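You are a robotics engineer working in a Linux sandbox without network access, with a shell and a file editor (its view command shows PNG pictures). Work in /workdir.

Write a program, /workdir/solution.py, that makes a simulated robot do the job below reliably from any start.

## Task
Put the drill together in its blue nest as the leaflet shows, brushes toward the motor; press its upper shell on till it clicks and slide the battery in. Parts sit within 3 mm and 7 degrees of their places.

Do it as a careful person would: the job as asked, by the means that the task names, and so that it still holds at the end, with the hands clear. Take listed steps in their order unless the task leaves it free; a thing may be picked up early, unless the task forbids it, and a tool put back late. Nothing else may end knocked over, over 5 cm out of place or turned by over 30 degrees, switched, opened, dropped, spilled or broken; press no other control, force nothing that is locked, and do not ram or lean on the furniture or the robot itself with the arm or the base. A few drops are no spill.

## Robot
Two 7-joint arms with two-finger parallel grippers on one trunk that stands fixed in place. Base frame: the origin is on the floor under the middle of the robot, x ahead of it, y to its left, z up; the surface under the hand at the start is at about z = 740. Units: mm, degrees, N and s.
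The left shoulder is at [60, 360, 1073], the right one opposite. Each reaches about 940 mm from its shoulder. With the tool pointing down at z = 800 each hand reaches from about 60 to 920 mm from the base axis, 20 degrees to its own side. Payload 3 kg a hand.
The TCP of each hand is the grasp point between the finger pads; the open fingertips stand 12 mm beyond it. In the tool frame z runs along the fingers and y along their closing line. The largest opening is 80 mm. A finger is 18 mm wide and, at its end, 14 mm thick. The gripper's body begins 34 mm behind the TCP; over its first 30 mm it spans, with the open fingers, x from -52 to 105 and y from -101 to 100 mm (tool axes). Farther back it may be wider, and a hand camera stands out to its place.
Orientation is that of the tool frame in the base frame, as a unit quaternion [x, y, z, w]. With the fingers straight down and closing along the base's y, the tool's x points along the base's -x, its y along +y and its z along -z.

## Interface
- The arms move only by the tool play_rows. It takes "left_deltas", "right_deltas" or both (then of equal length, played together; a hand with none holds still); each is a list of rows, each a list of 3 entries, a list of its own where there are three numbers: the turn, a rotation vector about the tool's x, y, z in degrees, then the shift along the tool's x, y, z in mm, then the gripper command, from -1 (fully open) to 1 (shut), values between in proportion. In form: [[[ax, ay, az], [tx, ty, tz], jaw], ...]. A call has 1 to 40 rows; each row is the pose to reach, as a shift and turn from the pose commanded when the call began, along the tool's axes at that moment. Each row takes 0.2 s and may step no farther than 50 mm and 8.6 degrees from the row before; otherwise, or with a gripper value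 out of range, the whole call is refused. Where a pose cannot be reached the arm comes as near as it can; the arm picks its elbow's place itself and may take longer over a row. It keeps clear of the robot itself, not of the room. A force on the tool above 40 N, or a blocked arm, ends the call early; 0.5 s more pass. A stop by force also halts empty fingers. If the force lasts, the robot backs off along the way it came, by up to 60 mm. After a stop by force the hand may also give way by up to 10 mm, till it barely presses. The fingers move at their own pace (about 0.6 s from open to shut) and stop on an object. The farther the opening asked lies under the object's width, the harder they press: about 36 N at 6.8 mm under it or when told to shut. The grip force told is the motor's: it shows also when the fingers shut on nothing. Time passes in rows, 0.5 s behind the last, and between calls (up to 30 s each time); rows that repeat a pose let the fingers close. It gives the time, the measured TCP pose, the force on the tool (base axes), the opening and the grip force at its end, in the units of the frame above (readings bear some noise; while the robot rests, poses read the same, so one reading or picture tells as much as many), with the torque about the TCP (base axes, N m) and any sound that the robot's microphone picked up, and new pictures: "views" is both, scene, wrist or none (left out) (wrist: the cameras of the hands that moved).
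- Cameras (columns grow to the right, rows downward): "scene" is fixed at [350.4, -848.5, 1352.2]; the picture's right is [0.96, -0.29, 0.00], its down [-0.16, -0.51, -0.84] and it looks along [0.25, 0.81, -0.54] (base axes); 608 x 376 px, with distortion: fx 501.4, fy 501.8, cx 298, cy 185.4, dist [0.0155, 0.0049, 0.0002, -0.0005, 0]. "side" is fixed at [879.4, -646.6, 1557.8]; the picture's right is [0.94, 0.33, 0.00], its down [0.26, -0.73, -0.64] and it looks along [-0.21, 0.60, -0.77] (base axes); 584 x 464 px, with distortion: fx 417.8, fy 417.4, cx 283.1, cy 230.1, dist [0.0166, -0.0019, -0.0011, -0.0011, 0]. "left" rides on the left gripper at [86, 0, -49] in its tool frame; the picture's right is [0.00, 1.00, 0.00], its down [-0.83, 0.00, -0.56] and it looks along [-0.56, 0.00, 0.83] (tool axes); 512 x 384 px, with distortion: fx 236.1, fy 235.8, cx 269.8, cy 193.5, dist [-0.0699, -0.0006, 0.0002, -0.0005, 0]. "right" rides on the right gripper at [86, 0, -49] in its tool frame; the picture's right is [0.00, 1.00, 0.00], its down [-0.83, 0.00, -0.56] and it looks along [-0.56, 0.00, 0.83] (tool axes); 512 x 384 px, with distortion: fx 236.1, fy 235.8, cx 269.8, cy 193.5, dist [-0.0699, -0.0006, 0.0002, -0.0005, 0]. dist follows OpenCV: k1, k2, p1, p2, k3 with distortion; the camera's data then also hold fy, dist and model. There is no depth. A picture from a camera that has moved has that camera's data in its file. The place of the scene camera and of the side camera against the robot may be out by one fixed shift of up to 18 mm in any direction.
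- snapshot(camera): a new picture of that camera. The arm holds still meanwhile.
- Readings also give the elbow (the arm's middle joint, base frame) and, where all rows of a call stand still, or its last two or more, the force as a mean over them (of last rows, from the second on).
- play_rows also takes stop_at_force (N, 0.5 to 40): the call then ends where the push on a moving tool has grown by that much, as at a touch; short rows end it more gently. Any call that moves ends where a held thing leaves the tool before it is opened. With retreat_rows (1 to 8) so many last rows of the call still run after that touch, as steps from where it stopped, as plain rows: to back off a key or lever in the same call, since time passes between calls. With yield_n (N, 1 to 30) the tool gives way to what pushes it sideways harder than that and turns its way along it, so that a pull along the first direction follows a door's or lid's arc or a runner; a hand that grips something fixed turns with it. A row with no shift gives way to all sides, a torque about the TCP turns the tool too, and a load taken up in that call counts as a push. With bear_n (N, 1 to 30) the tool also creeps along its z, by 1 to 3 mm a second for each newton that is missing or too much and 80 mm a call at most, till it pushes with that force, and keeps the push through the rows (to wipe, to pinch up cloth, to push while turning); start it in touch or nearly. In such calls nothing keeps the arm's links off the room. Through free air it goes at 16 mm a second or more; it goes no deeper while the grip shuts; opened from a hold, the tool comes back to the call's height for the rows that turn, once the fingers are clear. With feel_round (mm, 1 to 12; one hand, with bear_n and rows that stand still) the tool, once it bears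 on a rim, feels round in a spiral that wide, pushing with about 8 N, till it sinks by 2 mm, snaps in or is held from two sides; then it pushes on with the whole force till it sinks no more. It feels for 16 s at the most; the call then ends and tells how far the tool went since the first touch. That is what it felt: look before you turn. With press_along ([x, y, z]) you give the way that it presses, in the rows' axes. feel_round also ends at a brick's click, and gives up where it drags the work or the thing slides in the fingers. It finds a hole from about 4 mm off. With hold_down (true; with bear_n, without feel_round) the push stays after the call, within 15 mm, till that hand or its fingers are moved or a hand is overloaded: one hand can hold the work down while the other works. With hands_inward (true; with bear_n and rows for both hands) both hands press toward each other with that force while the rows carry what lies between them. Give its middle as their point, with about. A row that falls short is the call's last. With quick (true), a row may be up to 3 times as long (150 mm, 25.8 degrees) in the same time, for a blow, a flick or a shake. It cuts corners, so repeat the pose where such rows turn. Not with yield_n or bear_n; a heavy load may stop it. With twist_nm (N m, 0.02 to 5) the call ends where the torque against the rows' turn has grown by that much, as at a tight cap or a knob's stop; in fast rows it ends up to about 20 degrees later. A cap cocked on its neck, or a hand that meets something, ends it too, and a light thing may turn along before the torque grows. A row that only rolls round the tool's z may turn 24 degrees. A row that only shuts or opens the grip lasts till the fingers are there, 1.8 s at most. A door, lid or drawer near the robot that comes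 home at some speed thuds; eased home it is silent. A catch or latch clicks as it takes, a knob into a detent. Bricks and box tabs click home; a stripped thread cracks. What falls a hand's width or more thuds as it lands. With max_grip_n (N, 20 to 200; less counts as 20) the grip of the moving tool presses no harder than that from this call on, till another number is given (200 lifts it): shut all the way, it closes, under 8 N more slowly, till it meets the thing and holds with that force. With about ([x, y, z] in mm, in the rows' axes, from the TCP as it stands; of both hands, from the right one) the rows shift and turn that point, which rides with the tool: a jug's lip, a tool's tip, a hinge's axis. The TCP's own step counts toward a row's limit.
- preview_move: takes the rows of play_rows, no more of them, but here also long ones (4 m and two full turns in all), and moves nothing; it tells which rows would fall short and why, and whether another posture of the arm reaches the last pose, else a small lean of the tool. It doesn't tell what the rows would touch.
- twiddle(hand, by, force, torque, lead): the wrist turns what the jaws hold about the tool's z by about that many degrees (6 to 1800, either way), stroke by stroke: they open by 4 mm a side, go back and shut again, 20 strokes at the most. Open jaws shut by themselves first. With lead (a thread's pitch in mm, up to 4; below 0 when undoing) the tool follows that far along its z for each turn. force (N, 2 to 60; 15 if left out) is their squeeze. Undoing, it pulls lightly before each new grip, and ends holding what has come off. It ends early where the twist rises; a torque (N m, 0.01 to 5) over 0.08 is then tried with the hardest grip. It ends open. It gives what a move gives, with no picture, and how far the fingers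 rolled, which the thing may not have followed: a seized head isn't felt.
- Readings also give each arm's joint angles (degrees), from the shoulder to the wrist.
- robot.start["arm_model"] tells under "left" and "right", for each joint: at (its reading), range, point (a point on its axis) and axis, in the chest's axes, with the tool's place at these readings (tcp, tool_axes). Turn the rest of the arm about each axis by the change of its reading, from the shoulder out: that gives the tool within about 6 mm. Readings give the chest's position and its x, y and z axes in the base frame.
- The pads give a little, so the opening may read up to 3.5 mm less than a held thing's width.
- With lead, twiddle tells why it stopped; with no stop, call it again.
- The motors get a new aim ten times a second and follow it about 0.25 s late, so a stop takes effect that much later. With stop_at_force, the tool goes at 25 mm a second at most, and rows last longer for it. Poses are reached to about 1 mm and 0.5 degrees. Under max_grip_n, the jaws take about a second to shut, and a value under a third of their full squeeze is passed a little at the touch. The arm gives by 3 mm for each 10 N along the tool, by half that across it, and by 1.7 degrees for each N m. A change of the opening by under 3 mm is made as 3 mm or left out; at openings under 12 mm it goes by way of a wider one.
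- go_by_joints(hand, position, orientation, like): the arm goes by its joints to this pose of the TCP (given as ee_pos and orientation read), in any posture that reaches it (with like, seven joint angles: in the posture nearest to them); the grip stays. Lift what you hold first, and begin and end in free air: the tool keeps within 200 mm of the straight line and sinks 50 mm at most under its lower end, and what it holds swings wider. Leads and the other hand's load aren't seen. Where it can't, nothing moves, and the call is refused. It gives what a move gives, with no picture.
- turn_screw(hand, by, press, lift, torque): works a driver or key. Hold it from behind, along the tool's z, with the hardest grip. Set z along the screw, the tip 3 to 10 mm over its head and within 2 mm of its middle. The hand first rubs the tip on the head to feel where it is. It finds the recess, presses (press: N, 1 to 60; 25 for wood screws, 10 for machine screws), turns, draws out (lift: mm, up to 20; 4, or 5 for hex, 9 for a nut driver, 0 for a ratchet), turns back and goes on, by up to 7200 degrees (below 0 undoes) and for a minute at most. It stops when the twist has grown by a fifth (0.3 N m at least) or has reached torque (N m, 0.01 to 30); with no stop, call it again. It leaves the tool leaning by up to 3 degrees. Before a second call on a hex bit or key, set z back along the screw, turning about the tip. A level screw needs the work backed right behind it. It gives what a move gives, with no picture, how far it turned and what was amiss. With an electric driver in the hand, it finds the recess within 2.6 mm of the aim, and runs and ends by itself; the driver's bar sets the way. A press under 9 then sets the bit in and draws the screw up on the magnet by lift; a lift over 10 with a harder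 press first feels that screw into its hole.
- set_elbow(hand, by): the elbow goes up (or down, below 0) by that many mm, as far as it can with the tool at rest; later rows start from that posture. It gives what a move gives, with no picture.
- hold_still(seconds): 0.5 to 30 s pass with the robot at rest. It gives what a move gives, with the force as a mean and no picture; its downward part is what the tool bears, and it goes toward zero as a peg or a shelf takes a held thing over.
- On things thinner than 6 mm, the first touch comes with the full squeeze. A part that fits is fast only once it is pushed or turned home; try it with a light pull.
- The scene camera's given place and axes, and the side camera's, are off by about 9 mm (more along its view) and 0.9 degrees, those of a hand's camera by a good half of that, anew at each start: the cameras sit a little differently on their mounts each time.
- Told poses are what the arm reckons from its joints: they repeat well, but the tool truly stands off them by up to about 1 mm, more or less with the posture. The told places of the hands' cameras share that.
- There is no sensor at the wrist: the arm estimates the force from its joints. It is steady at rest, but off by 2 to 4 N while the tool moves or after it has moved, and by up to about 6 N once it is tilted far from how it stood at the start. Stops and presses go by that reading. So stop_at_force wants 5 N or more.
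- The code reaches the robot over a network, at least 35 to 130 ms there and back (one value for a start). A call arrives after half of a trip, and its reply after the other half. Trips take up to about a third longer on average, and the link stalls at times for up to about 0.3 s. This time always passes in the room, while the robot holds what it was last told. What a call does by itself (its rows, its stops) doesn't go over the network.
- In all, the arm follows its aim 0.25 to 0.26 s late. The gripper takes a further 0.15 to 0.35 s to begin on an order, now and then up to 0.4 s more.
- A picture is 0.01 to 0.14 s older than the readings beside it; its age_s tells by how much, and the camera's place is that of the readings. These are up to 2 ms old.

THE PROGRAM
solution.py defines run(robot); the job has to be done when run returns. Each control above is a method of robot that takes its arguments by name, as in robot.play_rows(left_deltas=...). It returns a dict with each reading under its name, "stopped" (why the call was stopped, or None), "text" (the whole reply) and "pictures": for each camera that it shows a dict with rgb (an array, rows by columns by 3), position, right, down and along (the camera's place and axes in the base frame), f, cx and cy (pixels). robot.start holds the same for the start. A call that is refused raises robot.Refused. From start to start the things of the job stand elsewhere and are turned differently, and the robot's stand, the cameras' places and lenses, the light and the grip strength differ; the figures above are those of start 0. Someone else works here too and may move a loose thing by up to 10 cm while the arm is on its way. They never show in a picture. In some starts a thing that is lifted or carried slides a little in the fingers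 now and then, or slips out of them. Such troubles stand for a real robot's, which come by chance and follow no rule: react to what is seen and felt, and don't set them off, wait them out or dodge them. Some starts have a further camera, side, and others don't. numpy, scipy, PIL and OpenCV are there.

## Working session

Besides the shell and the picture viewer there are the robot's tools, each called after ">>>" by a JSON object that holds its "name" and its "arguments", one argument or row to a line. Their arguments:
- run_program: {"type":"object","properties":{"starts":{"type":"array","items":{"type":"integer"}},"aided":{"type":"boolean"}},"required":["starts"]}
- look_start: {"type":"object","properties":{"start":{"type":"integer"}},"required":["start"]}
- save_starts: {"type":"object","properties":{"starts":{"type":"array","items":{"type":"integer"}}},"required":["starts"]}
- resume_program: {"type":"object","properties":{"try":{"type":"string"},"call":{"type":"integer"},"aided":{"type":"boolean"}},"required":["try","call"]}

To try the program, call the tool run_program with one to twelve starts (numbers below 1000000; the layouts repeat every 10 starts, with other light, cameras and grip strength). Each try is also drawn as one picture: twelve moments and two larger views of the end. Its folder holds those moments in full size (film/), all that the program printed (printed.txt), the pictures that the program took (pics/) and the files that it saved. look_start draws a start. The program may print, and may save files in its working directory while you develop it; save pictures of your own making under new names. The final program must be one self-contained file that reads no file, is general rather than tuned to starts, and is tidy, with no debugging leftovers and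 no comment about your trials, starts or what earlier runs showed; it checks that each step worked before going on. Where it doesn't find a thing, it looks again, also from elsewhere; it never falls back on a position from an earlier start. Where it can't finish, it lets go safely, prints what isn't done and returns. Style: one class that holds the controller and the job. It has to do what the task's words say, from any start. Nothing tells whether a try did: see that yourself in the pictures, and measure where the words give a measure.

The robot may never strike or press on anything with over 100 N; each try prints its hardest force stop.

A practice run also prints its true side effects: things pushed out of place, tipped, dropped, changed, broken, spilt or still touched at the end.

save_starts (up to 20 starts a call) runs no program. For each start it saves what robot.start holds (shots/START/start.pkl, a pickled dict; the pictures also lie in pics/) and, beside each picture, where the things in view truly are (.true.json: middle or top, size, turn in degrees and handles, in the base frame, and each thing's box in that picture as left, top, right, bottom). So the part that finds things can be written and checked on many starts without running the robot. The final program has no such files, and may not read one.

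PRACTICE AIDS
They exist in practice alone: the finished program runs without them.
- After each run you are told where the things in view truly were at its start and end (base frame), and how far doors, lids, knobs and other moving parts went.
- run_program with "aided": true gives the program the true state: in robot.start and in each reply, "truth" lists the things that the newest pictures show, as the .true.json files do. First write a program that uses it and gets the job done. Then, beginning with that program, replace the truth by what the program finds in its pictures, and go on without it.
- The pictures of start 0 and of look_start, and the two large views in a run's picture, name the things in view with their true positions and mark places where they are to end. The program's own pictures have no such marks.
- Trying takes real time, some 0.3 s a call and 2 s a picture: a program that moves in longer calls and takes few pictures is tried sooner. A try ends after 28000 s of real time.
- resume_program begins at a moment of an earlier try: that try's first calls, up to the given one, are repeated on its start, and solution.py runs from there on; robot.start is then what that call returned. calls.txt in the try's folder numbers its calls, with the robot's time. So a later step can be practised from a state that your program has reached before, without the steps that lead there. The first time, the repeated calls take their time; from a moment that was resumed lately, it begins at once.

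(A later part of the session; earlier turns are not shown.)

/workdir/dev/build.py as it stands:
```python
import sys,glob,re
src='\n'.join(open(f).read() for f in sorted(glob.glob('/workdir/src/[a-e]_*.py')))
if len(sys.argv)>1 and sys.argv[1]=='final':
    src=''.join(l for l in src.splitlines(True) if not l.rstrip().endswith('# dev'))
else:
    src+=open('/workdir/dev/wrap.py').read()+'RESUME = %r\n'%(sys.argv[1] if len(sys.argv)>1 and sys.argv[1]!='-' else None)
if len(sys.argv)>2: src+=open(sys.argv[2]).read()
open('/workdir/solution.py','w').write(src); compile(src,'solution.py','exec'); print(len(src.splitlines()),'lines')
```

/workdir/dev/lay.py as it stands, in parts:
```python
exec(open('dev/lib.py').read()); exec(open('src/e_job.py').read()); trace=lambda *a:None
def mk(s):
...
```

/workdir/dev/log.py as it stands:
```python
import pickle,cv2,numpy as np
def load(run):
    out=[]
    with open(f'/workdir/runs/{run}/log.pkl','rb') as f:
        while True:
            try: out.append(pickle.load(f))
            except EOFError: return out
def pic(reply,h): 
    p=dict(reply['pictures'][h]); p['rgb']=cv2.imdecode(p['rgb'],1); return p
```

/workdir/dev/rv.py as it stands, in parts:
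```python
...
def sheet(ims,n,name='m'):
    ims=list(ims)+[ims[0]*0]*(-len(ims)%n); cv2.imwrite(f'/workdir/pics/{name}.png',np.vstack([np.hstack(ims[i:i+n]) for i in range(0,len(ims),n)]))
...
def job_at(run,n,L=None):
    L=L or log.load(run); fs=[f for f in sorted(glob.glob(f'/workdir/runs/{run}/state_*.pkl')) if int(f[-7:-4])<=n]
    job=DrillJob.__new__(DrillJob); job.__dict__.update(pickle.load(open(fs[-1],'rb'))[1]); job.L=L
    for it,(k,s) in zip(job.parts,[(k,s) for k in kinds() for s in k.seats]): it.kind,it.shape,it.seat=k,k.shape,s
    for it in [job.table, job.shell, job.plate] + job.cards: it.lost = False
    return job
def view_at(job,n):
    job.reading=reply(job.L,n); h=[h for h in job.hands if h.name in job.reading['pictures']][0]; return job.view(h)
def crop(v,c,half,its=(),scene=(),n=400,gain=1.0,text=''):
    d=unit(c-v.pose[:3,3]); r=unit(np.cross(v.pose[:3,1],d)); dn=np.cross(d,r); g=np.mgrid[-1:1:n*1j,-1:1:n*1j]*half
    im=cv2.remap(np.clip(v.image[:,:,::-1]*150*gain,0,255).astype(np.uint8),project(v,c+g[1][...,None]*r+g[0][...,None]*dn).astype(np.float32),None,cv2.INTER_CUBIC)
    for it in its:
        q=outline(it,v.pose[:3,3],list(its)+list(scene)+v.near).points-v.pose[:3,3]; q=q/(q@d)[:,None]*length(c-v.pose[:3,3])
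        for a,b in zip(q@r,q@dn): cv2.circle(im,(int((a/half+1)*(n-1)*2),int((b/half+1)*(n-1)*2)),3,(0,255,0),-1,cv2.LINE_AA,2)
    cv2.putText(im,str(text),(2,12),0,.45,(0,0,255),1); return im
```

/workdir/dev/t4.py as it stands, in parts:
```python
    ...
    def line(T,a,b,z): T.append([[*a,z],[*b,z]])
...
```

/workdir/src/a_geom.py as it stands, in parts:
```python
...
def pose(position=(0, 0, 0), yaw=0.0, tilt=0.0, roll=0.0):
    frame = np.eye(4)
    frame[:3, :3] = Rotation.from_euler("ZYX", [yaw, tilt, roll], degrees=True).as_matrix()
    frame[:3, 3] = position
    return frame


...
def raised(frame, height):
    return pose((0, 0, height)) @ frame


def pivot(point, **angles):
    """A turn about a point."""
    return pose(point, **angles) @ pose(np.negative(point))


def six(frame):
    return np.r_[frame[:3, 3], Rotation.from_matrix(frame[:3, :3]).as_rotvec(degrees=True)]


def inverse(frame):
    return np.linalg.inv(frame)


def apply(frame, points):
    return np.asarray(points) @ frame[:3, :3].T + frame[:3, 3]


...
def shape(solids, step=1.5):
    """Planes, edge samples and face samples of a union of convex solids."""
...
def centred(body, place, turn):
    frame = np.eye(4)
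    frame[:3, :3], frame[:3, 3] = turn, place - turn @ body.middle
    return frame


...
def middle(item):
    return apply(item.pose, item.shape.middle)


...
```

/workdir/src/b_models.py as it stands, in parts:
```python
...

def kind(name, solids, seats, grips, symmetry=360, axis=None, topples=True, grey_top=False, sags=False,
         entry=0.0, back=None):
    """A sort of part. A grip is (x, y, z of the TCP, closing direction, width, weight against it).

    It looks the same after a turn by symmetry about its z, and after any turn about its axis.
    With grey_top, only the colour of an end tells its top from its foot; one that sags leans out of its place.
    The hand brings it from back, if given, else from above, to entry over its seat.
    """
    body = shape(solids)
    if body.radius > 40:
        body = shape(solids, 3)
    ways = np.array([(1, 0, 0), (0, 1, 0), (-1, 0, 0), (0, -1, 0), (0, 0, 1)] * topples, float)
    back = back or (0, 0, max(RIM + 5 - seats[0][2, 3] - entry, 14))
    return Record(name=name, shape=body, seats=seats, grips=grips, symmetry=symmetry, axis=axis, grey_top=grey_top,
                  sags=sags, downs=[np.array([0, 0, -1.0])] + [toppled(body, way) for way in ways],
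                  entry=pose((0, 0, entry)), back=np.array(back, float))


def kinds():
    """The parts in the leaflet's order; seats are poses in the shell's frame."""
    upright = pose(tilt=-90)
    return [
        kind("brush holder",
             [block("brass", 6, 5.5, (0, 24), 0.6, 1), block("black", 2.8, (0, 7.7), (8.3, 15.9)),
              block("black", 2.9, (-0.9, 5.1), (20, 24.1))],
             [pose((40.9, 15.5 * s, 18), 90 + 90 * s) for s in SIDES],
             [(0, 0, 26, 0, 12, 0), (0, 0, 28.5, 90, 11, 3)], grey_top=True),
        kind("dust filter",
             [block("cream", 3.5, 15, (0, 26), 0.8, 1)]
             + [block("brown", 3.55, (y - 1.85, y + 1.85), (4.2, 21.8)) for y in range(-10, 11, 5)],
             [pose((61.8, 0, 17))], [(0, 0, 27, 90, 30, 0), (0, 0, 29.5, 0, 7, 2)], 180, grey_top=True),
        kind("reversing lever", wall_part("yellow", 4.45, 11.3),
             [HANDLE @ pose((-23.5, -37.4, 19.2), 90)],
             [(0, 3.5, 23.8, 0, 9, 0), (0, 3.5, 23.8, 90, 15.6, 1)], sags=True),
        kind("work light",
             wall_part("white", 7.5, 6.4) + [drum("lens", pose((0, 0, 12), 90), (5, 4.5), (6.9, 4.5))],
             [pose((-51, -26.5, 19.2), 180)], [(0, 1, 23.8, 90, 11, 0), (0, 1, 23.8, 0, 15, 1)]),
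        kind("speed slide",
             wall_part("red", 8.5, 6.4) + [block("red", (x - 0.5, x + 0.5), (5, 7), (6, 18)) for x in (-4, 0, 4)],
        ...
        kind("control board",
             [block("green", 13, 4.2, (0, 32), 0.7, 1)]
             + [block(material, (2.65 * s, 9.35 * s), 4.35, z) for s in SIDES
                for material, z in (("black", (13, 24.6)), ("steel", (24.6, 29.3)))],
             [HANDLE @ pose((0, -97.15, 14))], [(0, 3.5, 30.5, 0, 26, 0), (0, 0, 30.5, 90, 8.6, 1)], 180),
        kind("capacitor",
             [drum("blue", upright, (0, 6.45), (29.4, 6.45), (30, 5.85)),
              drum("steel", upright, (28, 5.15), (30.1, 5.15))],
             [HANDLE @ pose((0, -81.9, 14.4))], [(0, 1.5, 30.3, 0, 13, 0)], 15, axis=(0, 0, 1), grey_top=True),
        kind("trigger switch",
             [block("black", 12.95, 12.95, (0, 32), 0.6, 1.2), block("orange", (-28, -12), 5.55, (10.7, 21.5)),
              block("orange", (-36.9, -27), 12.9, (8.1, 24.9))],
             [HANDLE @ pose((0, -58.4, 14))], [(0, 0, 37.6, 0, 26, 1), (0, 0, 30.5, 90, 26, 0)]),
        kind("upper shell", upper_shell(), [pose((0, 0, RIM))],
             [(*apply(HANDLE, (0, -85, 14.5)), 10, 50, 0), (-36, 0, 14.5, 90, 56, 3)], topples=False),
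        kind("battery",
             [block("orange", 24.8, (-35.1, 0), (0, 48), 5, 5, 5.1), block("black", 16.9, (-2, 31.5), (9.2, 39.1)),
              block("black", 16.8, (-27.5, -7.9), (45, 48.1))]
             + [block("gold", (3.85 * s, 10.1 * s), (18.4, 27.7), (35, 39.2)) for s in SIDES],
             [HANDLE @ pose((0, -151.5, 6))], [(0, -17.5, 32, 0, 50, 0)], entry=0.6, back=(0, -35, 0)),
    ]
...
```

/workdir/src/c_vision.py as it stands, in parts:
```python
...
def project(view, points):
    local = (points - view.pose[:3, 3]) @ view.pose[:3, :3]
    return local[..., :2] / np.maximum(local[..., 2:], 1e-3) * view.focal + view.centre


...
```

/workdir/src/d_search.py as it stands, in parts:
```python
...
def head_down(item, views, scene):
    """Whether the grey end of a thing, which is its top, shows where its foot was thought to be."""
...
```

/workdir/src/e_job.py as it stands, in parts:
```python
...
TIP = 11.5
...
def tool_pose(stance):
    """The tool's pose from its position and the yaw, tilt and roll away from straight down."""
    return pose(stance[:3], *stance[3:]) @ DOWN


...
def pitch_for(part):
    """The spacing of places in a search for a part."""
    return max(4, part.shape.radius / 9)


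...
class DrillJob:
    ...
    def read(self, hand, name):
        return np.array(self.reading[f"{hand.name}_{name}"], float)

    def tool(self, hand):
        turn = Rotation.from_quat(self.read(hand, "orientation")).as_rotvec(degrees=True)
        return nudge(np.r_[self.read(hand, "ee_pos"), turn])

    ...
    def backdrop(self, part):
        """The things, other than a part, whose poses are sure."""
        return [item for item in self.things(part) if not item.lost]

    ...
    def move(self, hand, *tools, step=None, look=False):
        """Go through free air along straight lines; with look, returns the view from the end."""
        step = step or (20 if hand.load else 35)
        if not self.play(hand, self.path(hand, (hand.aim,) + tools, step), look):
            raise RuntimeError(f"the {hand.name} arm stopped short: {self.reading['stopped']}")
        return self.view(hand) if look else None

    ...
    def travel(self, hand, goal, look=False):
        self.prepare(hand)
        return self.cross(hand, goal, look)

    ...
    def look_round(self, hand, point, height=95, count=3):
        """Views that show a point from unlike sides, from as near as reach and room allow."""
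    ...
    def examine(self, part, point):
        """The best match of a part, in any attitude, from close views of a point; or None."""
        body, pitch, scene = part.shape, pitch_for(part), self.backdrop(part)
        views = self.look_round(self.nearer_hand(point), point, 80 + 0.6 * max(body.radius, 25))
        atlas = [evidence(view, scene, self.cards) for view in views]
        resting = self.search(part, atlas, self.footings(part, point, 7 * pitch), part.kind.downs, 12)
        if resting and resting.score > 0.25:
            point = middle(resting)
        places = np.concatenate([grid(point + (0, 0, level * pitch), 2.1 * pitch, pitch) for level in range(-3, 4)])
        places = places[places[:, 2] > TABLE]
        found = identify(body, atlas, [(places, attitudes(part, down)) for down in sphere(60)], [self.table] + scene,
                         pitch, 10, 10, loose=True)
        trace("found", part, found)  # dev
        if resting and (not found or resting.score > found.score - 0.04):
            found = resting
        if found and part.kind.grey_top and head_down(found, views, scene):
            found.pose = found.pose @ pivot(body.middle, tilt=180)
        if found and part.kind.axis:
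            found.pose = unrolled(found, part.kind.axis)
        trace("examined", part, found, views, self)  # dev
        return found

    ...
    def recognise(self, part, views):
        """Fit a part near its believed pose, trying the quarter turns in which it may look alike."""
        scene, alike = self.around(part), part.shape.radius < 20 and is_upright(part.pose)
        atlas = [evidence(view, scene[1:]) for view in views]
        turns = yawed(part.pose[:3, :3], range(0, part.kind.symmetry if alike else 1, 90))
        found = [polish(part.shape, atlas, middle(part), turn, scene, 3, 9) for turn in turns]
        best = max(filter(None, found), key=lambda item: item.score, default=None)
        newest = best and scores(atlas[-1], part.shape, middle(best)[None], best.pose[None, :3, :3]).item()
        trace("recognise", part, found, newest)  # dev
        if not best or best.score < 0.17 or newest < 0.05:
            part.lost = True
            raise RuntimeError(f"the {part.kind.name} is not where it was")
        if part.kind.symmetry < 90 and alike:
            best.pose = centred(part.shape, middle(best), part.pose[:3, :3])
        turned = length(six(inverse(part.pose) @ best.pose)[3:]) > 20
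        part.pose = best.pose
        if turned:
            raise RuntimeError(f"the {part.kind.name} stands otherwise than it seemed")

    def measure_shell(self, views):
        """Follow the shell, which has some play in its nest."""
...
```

```bash
cd /workdir; python3 - <<'E'
p='src/b_models.py'; s=open(p).read()
s=s.replace('''topples=True, grey_top=False, sags=False,
         entry=0.0, back=None):''','''topples=True, flip=None, grey_top=False,
         sags=False, entry=0.0, back=None):''')
s=s.replace('''    With grey_top, only the colour of an end tells its top from its foot; one that sags leans out of its place.
''','''    It has the same shape when turned over about flip; with grey_top, its colour tells which end is up.
    One that sags leans out of its place.
''')
s=s.replace('''axis=axis, grey_top=grey_top,
                  sags=sags, downs=''','''axis=axis, flip=flip,
                  grey_top=grey_top, sags=sags,
                  downs=''')
s=s.replace("(0, 0, 28.5, 90, 11, 3)], grey_top=True)","(0, 0, 28.5, 90, 11, 3)], flip=(0, 1, 0), grey_top=True)")
s=s.replace("(0, 0, 29.5, 0, 7, 2)], 180, grey_top=True)","(0, 0, 29.5, 0, 7, 2)], 180, flip=(0, 1, 0))")
s=s.replace("13, 0)], 15, axis=(0, 0, 1), grey_top=True)","13, 0)], 15, axis=(0, 0, 1),\n             flip=(0, 1, 0), grey_top=True)")
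s=s.replace("(0, 0, 30.5, 90, 26, 0)]),","(0, 0, 30.5, 90, 26, 0)], flip=(1, 0, 0)),")
open(p,'w').write(s)
p='src/e_job.py'; s=open(p).read()
s=s.replace('''        if found and part.kind.grey_top and head_down(found, views, scene):
            found.pose = found.pose @ pivot(body.middle, tilt=180)
''','''        if found and part.kind.flip and (head_down(found, views, scene) if part.kind.grey_top
                                         else found.pose[:3, 2] @ top < 0):
            found.pose = centred(body, middle(found), found.pose[:3, :3] * (2 * np.array(part.kind.flip) - 1))
''')
s=s.replace('''        body, pitch, scene = part.shape, pitch_for(part), self.backdrop(part)
        views = self.look_round(''','''        body, pitch, scene = part.shape, pitch_for(part), self.backdrop(part)
        top = (0, 0, 1) if part.pose is None else part.pose[:3, 2] + (0, 0, 0.2)
        views = self.look_round(''')
s=s.replace("best.score < 0.17 or newest < 0.05","best.score < 0.17 - 0.01 * part.tries or newest < 0.05")
open(p,'w').write(s)
E
grep -n "flip" src/*.py | cut -c1-160; ls runs/026_start22/state*; grep -n "" runs/026_start22/trace.txt | tail -32 | cut -c1-220; tail -25 runs/026_start22/calls.txt | cut -c1-100
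```

```text
src/b_models.py:100:def kind(name, solids, seats, grips, symmetry=360, axis=None, topples=True, flip=None, grey_top=False,
src/b_models.py:105:    It has the same shape when turned over about flip; with grey_top, its colour tells which end is up.
src/b_models.py:114:    return Record(name=name, shape=body, seats=seats, grips=grips, symmetry=symmetry, axis=axis, flip=flip,
src/b_models.py:128:             [(0, 0, 26, 0, 12, 0), (0, 0, 28.5, 90, 11, 3)], flip=(0, 1, 0), grey_top=True),
src/b_models.py:132:             [pose((61.8, 0, 17))], [(0, 0, 27, 90, 30, 0), (0, 0, 29.5, 0, 7, 2)], 180, flip=(0, 1, 0)),
src/b_models.py:162:             flip=(0, 1, 0), grey_top=True),
src/b_models.py:166:             [HANDLE @ pose((0, -58.4, 14))], [(0, 0, 37.6, 0, 26, 1), (0, 0, 30.5, 90, 26, 0)], flip=(1, 0, 0)),
src/e_job.py:422:        if found and part.kind.flip and (head_down(found, views, scene) if part.kind.grey_top
src/e_job.py:424:            found.pose = centred(body, middle(found), found.pose[:3, :3] * (2 * np.array(part.kind.flip) - 1))
src/e_job.py:502:        return [Record(tool=tool_pose([x, y, z + rise, direction + flip, tilt, 0]), width=width, weight=weight)
src/e_job.py:503:                for (x, y, z, direction, width, weight), flip in product(part.kind.grips, (-90, 90))]
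src/e_job.py:772:        starts = [frame @ tool_pose([3, part.shape.high[1] + 19, 17 + TIP, flip, 0, 0]) for flip in (0, 180)]
runs/026_start22/state_043.pkl
runs/026_start22/state_061.pkl
runs/026_start22/state_092.pkl
runs/026_start22/state_130.pkl
runs/026_start22/state_150.pkl
runs/026_start22/state_190.pkl
runs/026_start22/state_221.pkl
runs/026_start22/state_236.pkl
runs/026_start22/state_253.pkl
runs/026_start22/state_272.pkl
runs/026_start22/state_288.pkl
runs/026_start22/state_309.pkl
runs/026_start22/state_329.pkl
runs/026_start22/state_351.pkl
runs/026_start22/state_377.pkl
runs/026_start22/state_400.pkl
runs/026_start22/state_413.pkl
621:#395   . r [532.9 -115.5 779.1] miss [6.4 -0.4 0.8 0.4 0.4 0.1] F [-16.9 -5.2 2.3] gap 50.0 29.6 {'stop_at_force': 20} 
622:#395 note slid [0.14 2.90 -0.68 -0.38 -0.43 -0.08]
623:#396   . r [532.7 -115.5 778.9] miss [0.2 0.0 0.2 0.2 0.2 -0.0] F [-1.1 -1.0 -0.8] gap 50.0 29.4  
624:#397   . r [532.7 -115.5 778.8] miss [0.2 0.0 0.3 0.2 0.2 -0.0] F [0.2 -0.9 0.4] gap 63.0 0.1  
625:#398   . r [532.9 -115.7 806.7] miss [0.0 -0.2 0.4 0.2 0.2 -0.0] F [0.7 -0.1 -0.8] gap 63.0 0.0  
626:#399   . r [591.8 -105.5 838.0] miss [0.3 -0.1 0.8 0.2 0.2 -0.0] F [-0.4 1.1 -0.2] gap 63.0 0.0  
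627:#399   fit seated battery support 0.47 spread [0.12 0.07 0.06 0.12 0.13 0.18] delta [-0.36 2.58 -0.24 -0.07 -0.01 0.31]
628:JUDGE gear un [0.9 -0.1 0.0] y0 t0 | motor [0.8 -0.9 0.0] y1 t0 | brush h [1.0 -0.5 -0.1] y0 t0 | brush h [-0.1 -0.3 -0.1] y0 t0 | dust fi [1.0 0.2 0.0] y0 t0 | speed s [0.8 -0.9 0.1] y0 t0 | work li [-0.1 -0.3 0.1] 
629:#401   . r [653.8 -39.5 807.0] miss [0.1 0.5 1.4 0.2 0.2 -0.0] F [0.2 -0.3 0.3] gap 0.0 22.4  
630:#401   fit shell support 0.65 spread [0.09 0.13 0.08 0.06 0.07 0.06] delta [-1.18 2.33 -0.01 0.00 0.00 -0.02]
631:#402   . r [655.0 -39.9 808.1] miss [0.7 -0.2 1.2 0.2 0.2 -0.0] F [0.1 0.6 0.0] gap 0.0 22.1  
632:#403   . r [656.5 -38.7 808.1] miss [0.1 0.1 1.4 0.2 0.2 -0.0] F [-0.1 0.4 -0.3] gap 0.0 22.5  
633:#404   . r [656.1 -38.4 789.0] miss [0.4 0.5 0.8 0.2 0.2 -0.0] F [0.7 0.6 0.7] gap 0.0 22.5 {'stop_at_force': 7} 
634:#405 TILT yellow reversing lever 0 t 865.6
635:#405   . r [657.6 -46.1 789.3] miss [0.2 3.7 0.5 0.2 0.2 -0.0] F [-0.2 2.4 0.6] gap 0.0 22.6 {'stop_at_force': 5} stopped in row 23 (right hand): touch
636:#405 note righted [5.58 23.69 29.43 0.06 -179.75 0.33]
637:#406 TILT yellow reversing lever 5 t 867.8
638:#406   . r [656.9 -39.3 789.9] miss [-0.2 -0.5 -0.1 0.0 -0.2 -0.1] F [0.2 0.1 0.2] gap 0.0 22.8  
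639:#407   . r [656.3 -39.5 814.4] miss [0.4 -0.6 0.4 0.0 -0.2 -0.1] F [0.2 -0.2 -0.7] gap 0.0 22.3  
640:#408   . r [571.8 -159.3 808.0] miss [-0.4 -0.7 0.4 0.0 -0.2 -0.2] F [0.0 -0.2 -0.3] gap 0.0 22.2  
641:#408   fit shell support 0.72 spread [0.25 0.29 0.21 0.09 0.13 0.08] delta [0.41 0.50 -0.36 0.00 0.00 0.28]
642:#409   . r [572.1 -159.0 787.5] miss [-0.8 -0.5 0.9 0.0 -0.2 -0.2] F [-0.5 0.2 0.3] gap 0.0 22.0 {'stop_at_force': 7} 
643:#410 TILT yellow reversing lever 6 t 878.6
644:#410   . r [570.5 -152.8 788.4] miss [-0.2 -5.1 -0.0 0.0 -0.2 -0.2] F [-1.4 -3.2 0.6] gap 0.0 22.4 {'stop_at_force': 5} stopped in row 17 (right hand): touch
645:#410 note righted [2.77 20.59 28.54 -179.98 -0.27 0.36]
646:#411 TILT belt clip 4 t 880.4
647:#411   . r [571.0 -158.8 787.7] miss [0.3 -0.1 0.7 0.0 -0.1 -0.2] F [-1.1 0.0 -0.1] gap 0.0 23.0  
648:#412   . r [571.1 -159.2 812.4] miss [0.3 -0.5 1.0 -0.1 0.2 -0.1] F [-1.1 0.1 -1.4] gap 0.0 21.9  
649:JUDGE gear un [0.1 0.0 0.0] y0 t0 | motor [-0.1 -1.0 0.0] y0 t0 | brush h [0.1 -0.5 -0.1] y0 t0 | brush h [0.1 -1.3 -0.1] y0 t0 | dust fi [1.2 0.1 0.0] y0 t0 | speed s [-0.0 -0.8 0.1] y0 t0 | work li [-0.0 -0.2 0.1] 
650:#414   . r [560.4 -199.9 1020.0] miss [-0.4 0.1 0.0 0.0 -0.0 -0.2] F [-0.1 0.7 -1.0] gap 0.0 22.6  
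651:#415 note parked right [7.90 10.50 -6.00 74.20 1.20 95.50 1.90] None
652:The drill is together.
391 836.5 s play_rows
392 837.3 s play_rows
393 838.1 s play_rows
394 845.5 s play_rows
395 846.9 s play_rows
396 847.7 s play_rows
397 849.8 s play_rows
398 851.4 s play_rows
399 853.1 s play_rows
400 853.5 s snapshot
401 856.0 s play_rows
402 857.0 s play_rows
403 857.8 s play_rows
404 860.4 s play_rows
405 865.6 s play_rows
406 867.8 s play_rows
407 869.3 s play_rows
408 871.5 s play_rows
409 874.6 s play_rows
410 878.6 s play_rows
411 880.4 s play_rows
412 881.9 s play_rows
413 882.0 s snapshot
414 884.4 s play_rows
415 886.8 s go_by_joints
```

```bash
cd /workdir; cat > /tmp/exp.py <<'E'
def tl(job, name='lever'):
    t = [t for t in job.robot.robot.snapshot(camera='scene')['truth'] if name in t['name']]
    return t and t[0]['tilt']
def experiment(job):
    global trace
    old = trace; trace = lambda w, *a: None if w == 'play' else old(w, *a)
    part = job.parts[3]; hand = job.hands[0]; hand.gap = 0.
    print([t for t in job.robot.robot.snapshot(camera='scene')['truth'] if 'lever' in t['name']])
    for height, depth, x in ((17, 11, 3), (19, 11, 3), (14, 11, 3), (17, 11, 8)):
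        local = tool_pose([x, part.shape.high[1] + 19, height + TIP, 0, 0, 0])
        job.measure_shell([job.travel(hand, raised(job.shell.pose @ part.seat @ local, 20), look=True)])
        frame = job.shell.pose @ part.seat; start = frame @ local
        job.move(hand, start, step=3); out = []
        for d in list(np.arange(2, depth, 1.)) + list(np.arange(depth - 2, 1, -1.)):
            job.move(hand, pose(-d * frame[:3, 1]) @ start)
            p = six(inverse(frame) @ job.tool(hand))
            out.append('%.0f: y%.1f F%.1f t%s' % (d, p[1] - 14, job.read(hand, 'ft_force') @ frame[:3, 1], tl(job)))
        job.robot.hold_still(seconds=20)
        print('H', height, 'z %.1f' % (p[2] - TIP), ' | '.join(out), 'after', tl(job))
        job.move(hand, raised(hand.aim, 25), step=7)
E
python3 dev/build.py /workdir/runs/026_start22/state_400.pkl /tmp/exp.py
```

```text
1902 lines
```

>>> {"name": "resume_program", "arguments": {
  "try": "026_start22",
  "call": 400,
  "aided": true
}}

```text
start 22: the program ran to its end; ended at 1028 s after 157 calls; force stops 0; side effects: none; picture: runs/027_start22/film.png
truly, at the start (base frame, mm): gear unit with chuck middle [565.0, 190.0, 760.0], turned 149.0 degrees; drill motor middle [480.0, -23.0, 758.0], turned 16.0 degrees; brass brush holder middle [638.0, 279.0, 752.0], turned -54.0 degrees; brass brush holder middle [718.0, 105.0, 752.0], turned 50.0 degrees; dust filter middle [777.0, 169.0, 753.0], turned 44.0 degrees; red speed slide middle [805.0, -93.0, 751.0], turned -48.0 degrees; white work light middle [780.0, -1.0, 751.0], turned -107.0 degrees; yellow reversing lever middle [681.0, 211.0, 751.0], turned -156.0 degrees; belt clip middle [556.0, 100.0, 751.0], turned -138.0 degrees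; trigger switch middle [446.0, 121.0, 756.0], turned 61.0 degrees; blue capacitor middle [765.0, 219.0, 755.0], turned 126.0 degrees; green control board middle [491.0, -86.0, 756.0], turned 148.0 degrees; grey terminal block middle [705.0, -197.0, 755.0], turned 171.0 degrees; drill battery middle [474.0, -305.0, 764.0], turned 10.0 degrees; upper drill shell middle [683.0, -328.0, 752.0], turned 8.0 degrees; lower drill shell middle [637.0, -84.0, 758.0], turned -90.0 degrees
truly, at the end (base frame, mm): gear unit with chuck middle [700.0, -8.0, 770.0], turned -90.0 degrees; drill motor middle [699.0, -106.0, 770.0], turned -90.0 degrees; brass brush holder middle [685.0, -126.0, 770.0], turned -90.0 degrees; brass brush holder middle [714.0, -126.0, 770.0], turned 90.0 degrees; dust filter middle [700.0, -147.0, 770.0], turned 90.0 degrees; red speed slide middle [727.0, -44.0, 770.0], turned -90.0 degrees; white work light middle [673.0, -34.0, 770.0], turned 90.0 degrees; yellow reversing lever middle [658.0, -68.0, 769.0], turned 10.0 degrees; belt clip middle [580.0, -135.0, 770.0], turned -170.0 degrees; trigger switch middle [640.0, -86.0, 770.0], turned -80.0 degrees; blue capacitor middle [619.0, -103.0, 769.0], turned -103.0 degrees; green control board middle [604.0, -106.0, 770.0], turned 100.0 degrees; grey terminal block middle [592.0, -107.0, 769.0], turned 100.0 degrees; drill battery middle [550.0, -114.0, 770.0], turned -81.0 degrees; upper drill shell middle [638.0, -84.0, 782.0], turned -90.0 degrees; lower drill shell middle [638.0, -84.0, 758.0], turned -90.0 degrees
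cpu 8 real 451 robot 1028 calls 484
```

```bash
cd /workdir; grep -v TILT runs/027_start22/trace.txt | cut -c1-700; grep -c FAIL /tmp/a.txt /tmp/b.txt; grep -h "dev [1-9]\|dev 0.[3-9]" /tmp/a.txt /tmp/b.txt
```

```text
[{'name': 'yellow reversing lever', 'centre': [658.0, -67.0, 769.0], 'size': [15.0, 16.0, 21.0], 'yaw': 10.0, 'tilt': 7, 'foot_top_z': [758.0, 781.0]}]
#401   fit shell support 0.64 spread [0.08 0.13 0.08 0.06 0.07 0.06] delta [-1.27 2.09 -0.11 0.00 0.00 -0.00]
H 17 z 16.2 2: y14.2 F0.9 t7 | 3: y14.2 F0.9 t7 | 4: y13.0 F1.3 t7 | 5: y11.6 F1.7 t7 | 6: y10.6 F1.2 t4 | 7: y9.2 F1.8 t1 | 8: y9.2 F1.8 t1 | 9: y8.9 F3.3 t3 | 10: y8.6 F5.2 t4 | 9: y8.8 F3.4 t4 | 8: y8.9 F2.8 t1 | 7: y9.0 F1.9 t1 | 6: y10.3 F0.4 t3 | 5: y11.6 F0.0 t6 | 4: y13.0 F-0.8 t6 | 3: y14.1 F-1.4 t6 | 2: y14.0 F-1.3 t6 after 6
#422   fit shell support 0.73 spread [0.08 0.13 0.08 0.05 0.06 0.05] delta [0.12 0.33 0.05 0.00 0.00 -0.01]
H 19 z 18.2 2: y14.6 F0.4 t6 | 3: y13.1 F1.0 t6 | 4: y13.1 F0.9 t6 | 5: y11.8 F0.7 t6 | 6: y11.1 F0.6 t4 | 7: y9.7 F0.9 t0 | 8: y9.1 F2.7 t3 | 9: y8.9 F3.5 t3 | 10: y8.6 F5.4 t4 | 9: y8.7 F3.7 t4 | 8: y9.0 F2.7 t3 | 7: y9.1 F2.0 t3 | 6: y10.6 F0.5 t3 | 5: y11.6 F-0.1 t5 | 4: y12.9 F-0.5 t5 | 3: y14.3 F-0.8 t5 | 2: y14.2 F-0.6 t5 after 5
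#443   fit shell support 0.65 spread [0.08 0.12 0.08 0.06 0.06 0.06] delta [0.13 -0.04 0.03 0.00 0.00 0.06]
H 14 z 13.0 2: y15.0 F0.6 t5 | 3: y13.6 F1.6 t5 | 4: y12.8 F2.2 t5 | 5: y11.4 F2.5 t5 | 6: y10.5 F2.2 t3 | 7: y10.0 F2.1 t1 | 8: y9.6 F3.5 t0 | 9: y9.2 F4.6 t2 | 10: y8.7 F6.3 t3 | 9: y8.8 F5.3 t2 | 8: y9.1 F3.6 t0 | 7: y9.2 F3.2 t0 | 6: y10.6 F1.4 t4 | 5: y11.4 F1.2 t5 | 4: y12.8 F0.8 t5 | 3: y12.7 F0.8 t5 | 2: y14.6 F0.9 t5 after 5
#464   fit shell support 0.74 spread [0.07 0.11 0.07 0.06 0.06 0.05] delta [0.42 0.10 -0.02 0.00 0.00 -0.06]
H 17 z 21.1 2: y17.3 F3.3 t6 | 3: y17.2 F5.7 t6 | 4: y17.2 F6.9 t6 | 5: y16.4 F6.9 t6 | 6: y16.1 F8.6 t6 | 7: y16.0 F10.1 t6 | 8: y15.2 F9.9 t6 | 9: y15.0 F12.1 t6 | 10: y14.9 F11.9 t6 | 9: y14.9 F12.1 t6 | 8: y14.9 F9.8 t6 | 7: y14.9 F8.6 t6 | 6: y14.9 F6.1 t6 | 5: y15.0 F5.0 t6 | 4: y15.1 F2.6 t6 | 3: y15.1 F2.7 t6 | 2: y15.4 F0.6 t6 after 7
/tmp/a.txt:0
/tmp/b.txt:0
```

```bash
cd /workdir; awk -F'[# ]' '$2>=531 && $2<=572' runs/026_start28/trace.txt | grep -E "stop_at|PLAN|recog" | cut -c1-220; cat > /tmp/v.py <<'E'
exec(open('dev/rv.py').read())
job=job_at('026_start28',500); ims=[]
for lo,hi,c in ((528,548,(629,-64,754)),):
    for e in job.L:
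        if lo<=e[0]<=hi and e[3]['pictures'] and e[1]!='snapshot':
            ims.append(crop(view_at(job,e[0]),np.array(c,float),50,n=300,gain=1.9,text=e[0]))
sheet(ims,5)
E
python3 /tmp/v.py
```

```text
#531 PLAN reversing lever right cost 20 at [630 -63 767 -8 -12 -0] w 9 22 battery to [459 -213 801 37 78 0] cpu 384 t 1334
#534   recognise battery [0.31] newest 0.37
#535   recognise reversing lever [0.46] newest 0.46
#536   recognise reversing lever [0.33] newest 0.21
#537   . r [633.1 -64.6 784.0] miss [-1.7 0.7 -16.6 0.1 -0.1 0.5] F [0.1 -0.2 1.8] gap 22.0 0.1 {'stop_at_force': 7} stopped in row 2 (right hand): touch
#540 PLAN reversing lever left cost 17 at [635 -65 767 -6 -12 0] w 9 22 battery to [432 -219 801 -186 78 0] cpu 387 t 1378
#543   recognise battery [0.79] newest 0.82
#544   recognise reversing lever [0.34] newest 0.34
#545   recognise reversing lever [0.55] newest 0.53
#546   . l [629.2 -64.5 783.3] miss [-6.0 -0.4 -14.1 0.0 -0.1 -1.6] F [-0.6 -2.0 1.2] gap 22.0 0.0 {'stop_at_force': 7} stopped in row 3 (left hand): touch
#549 PLAN reversing lever right cost 19 at [624 -64 769 -4 -24 0] w 9 22 battery to [458 -222 802 -4 66 0] cpu 390 t 1405
#552   recognise battery [0.31] newest 0.36
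#553   recognise reversing lever [0.47] newest 0.47
#554   recognise reversing lever [0.32] newest 0.15
#555   . r [631.3 -64.6 785.0] miss [-5.6 0.1 -14.8 0.1 0.2 -0.2] F [-0.8 0.7 1.0] gap 21.5 0.1 {'stop_at_force': 7} stopped in row 2 (right hand): touch
#559 PLAN reversing lever left cost 18 at [632 -65 769 -6 -24 0] w 9 22 battery to [434 -230 803 -141 66 0] cpu 393 t 1436
#562   recognise battery [0.77] newest 0.81
#563   recognise reversing lever [0.41] newest 0.41
#564   recognise reversing lever [0.5] newest 0.41
#565   . l [624.8 -63.7 784.2] miss [-7.0 -0.1 -13.0 -0.4 -0.3 -0.9] F [1.3 -1.6 2.5] gap 22.0 0.1 {'stop_at_force': 7} stopped in row 2 (left hand): touch
#566 PLAN reversing lever left cost 20 at [624 -64 768 -4 -12 0] w 9 22 battery to [454 -212 803 41 78 0] cpu 395 t 1457
#569   recognise battery [0.77] newest 0.81
#570   recognise reversing lever [0.68] newest 0.68
#571   recognise reversing lever [0.59] newest 0.53
#572   . l [624.3 -63.4 783.3] miss [-3.7 0.2 -14.0 0.1 0.5 -0.1] F [-0.4 0.6 2.0] gap 22.0 0.1 {'stop_at_force': 7} stopped in row 2 (left hand): touch
```

View /workdir/pics/m.png

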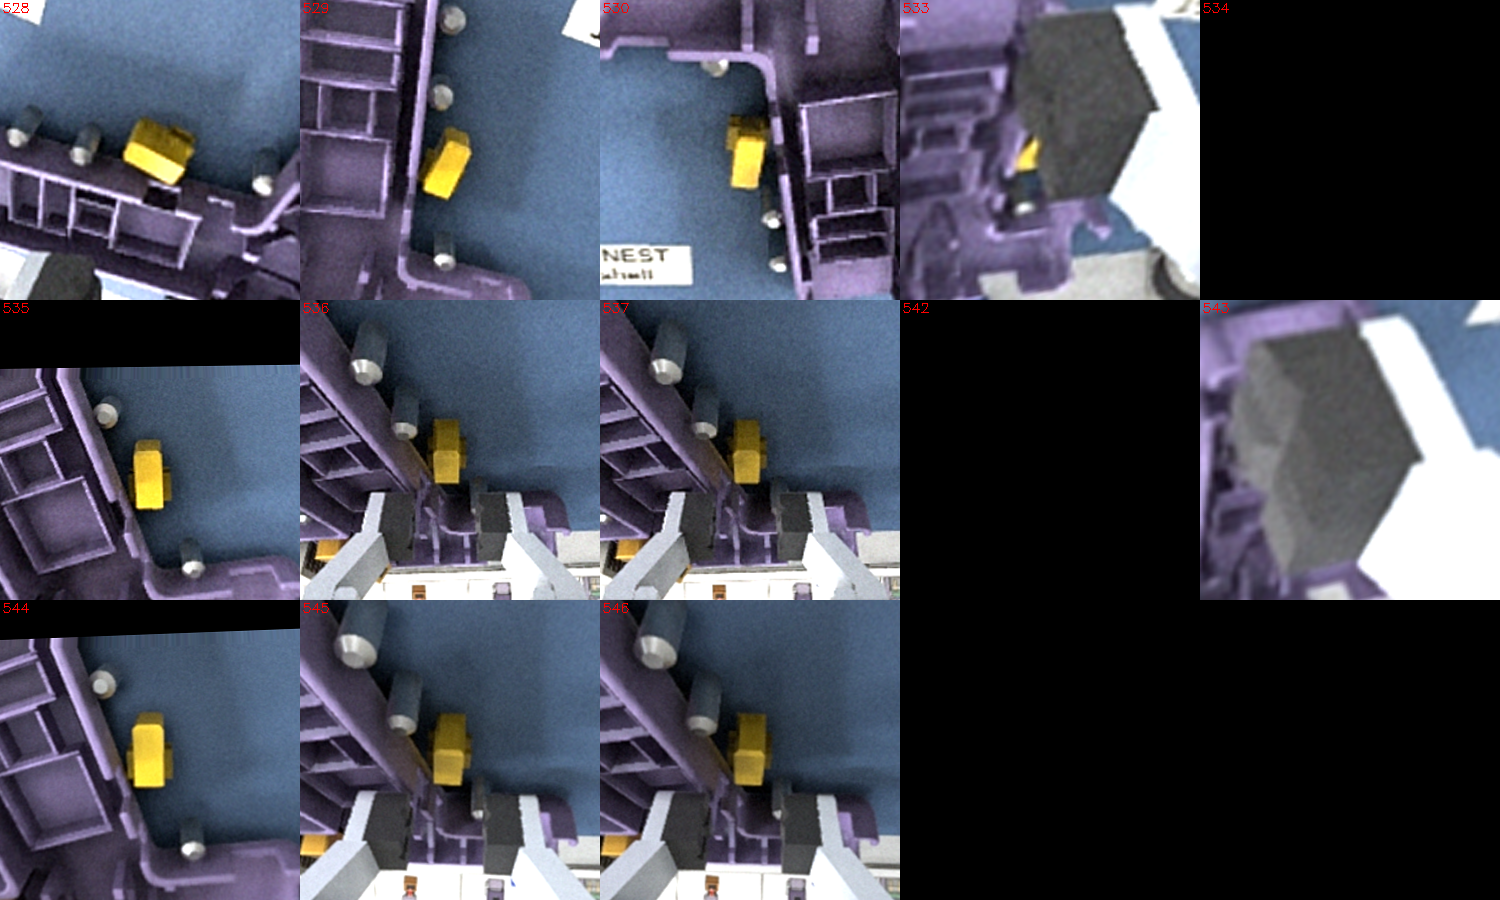

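```bash
cd /workdir; export OMP_NUM_THREADS=1; cat > /tmp/v.py <<'E'
exec(open('dev/rv.py').read())
job=job_at('026_start22',45); ims=[]
vs=[view_at(job,e[0]) for e in job.L[1:44] if e[3]['pictures']]
vs=vs[:5]+vs[10:15]
g=np.mgrid[55:-185:-1/3,-100:100:1/3]
for z in (24,):
  for v in [vs[i] for i in (0,1,2,5,6,7)]:
    P=apply(job.shell.pose,np.stack([g[1],g[0],g[0]*0+z],-1)); px=project(v,P)
    im=cv2.remap(np.clip(v.image[:,:,::-1]*200,0,255).astype(np.uint8),px.astype(np.float32),None,cv2.INTER_CUBIC)
    for x in range(-100,101,20): cv2.line(im,((x+100)*3,0),((x+100)*3,8),(0,0,255)); cv2.putText(im,str(x),((x+100)*3-8,20),0,.4,(0,0,255))
    for y in range(-180,55,20): cv2.line(im,(0,(55-y)*3),(8,(55-y)*3),(0,0,255)); cv2.putText(im,str(y),(10,(55-y)*3+4),0,.4,(0,0,255))
    ims.append(im)
sheet(ims,3)
E
python3 /tmp/v.py
```

```text
(no output)
```

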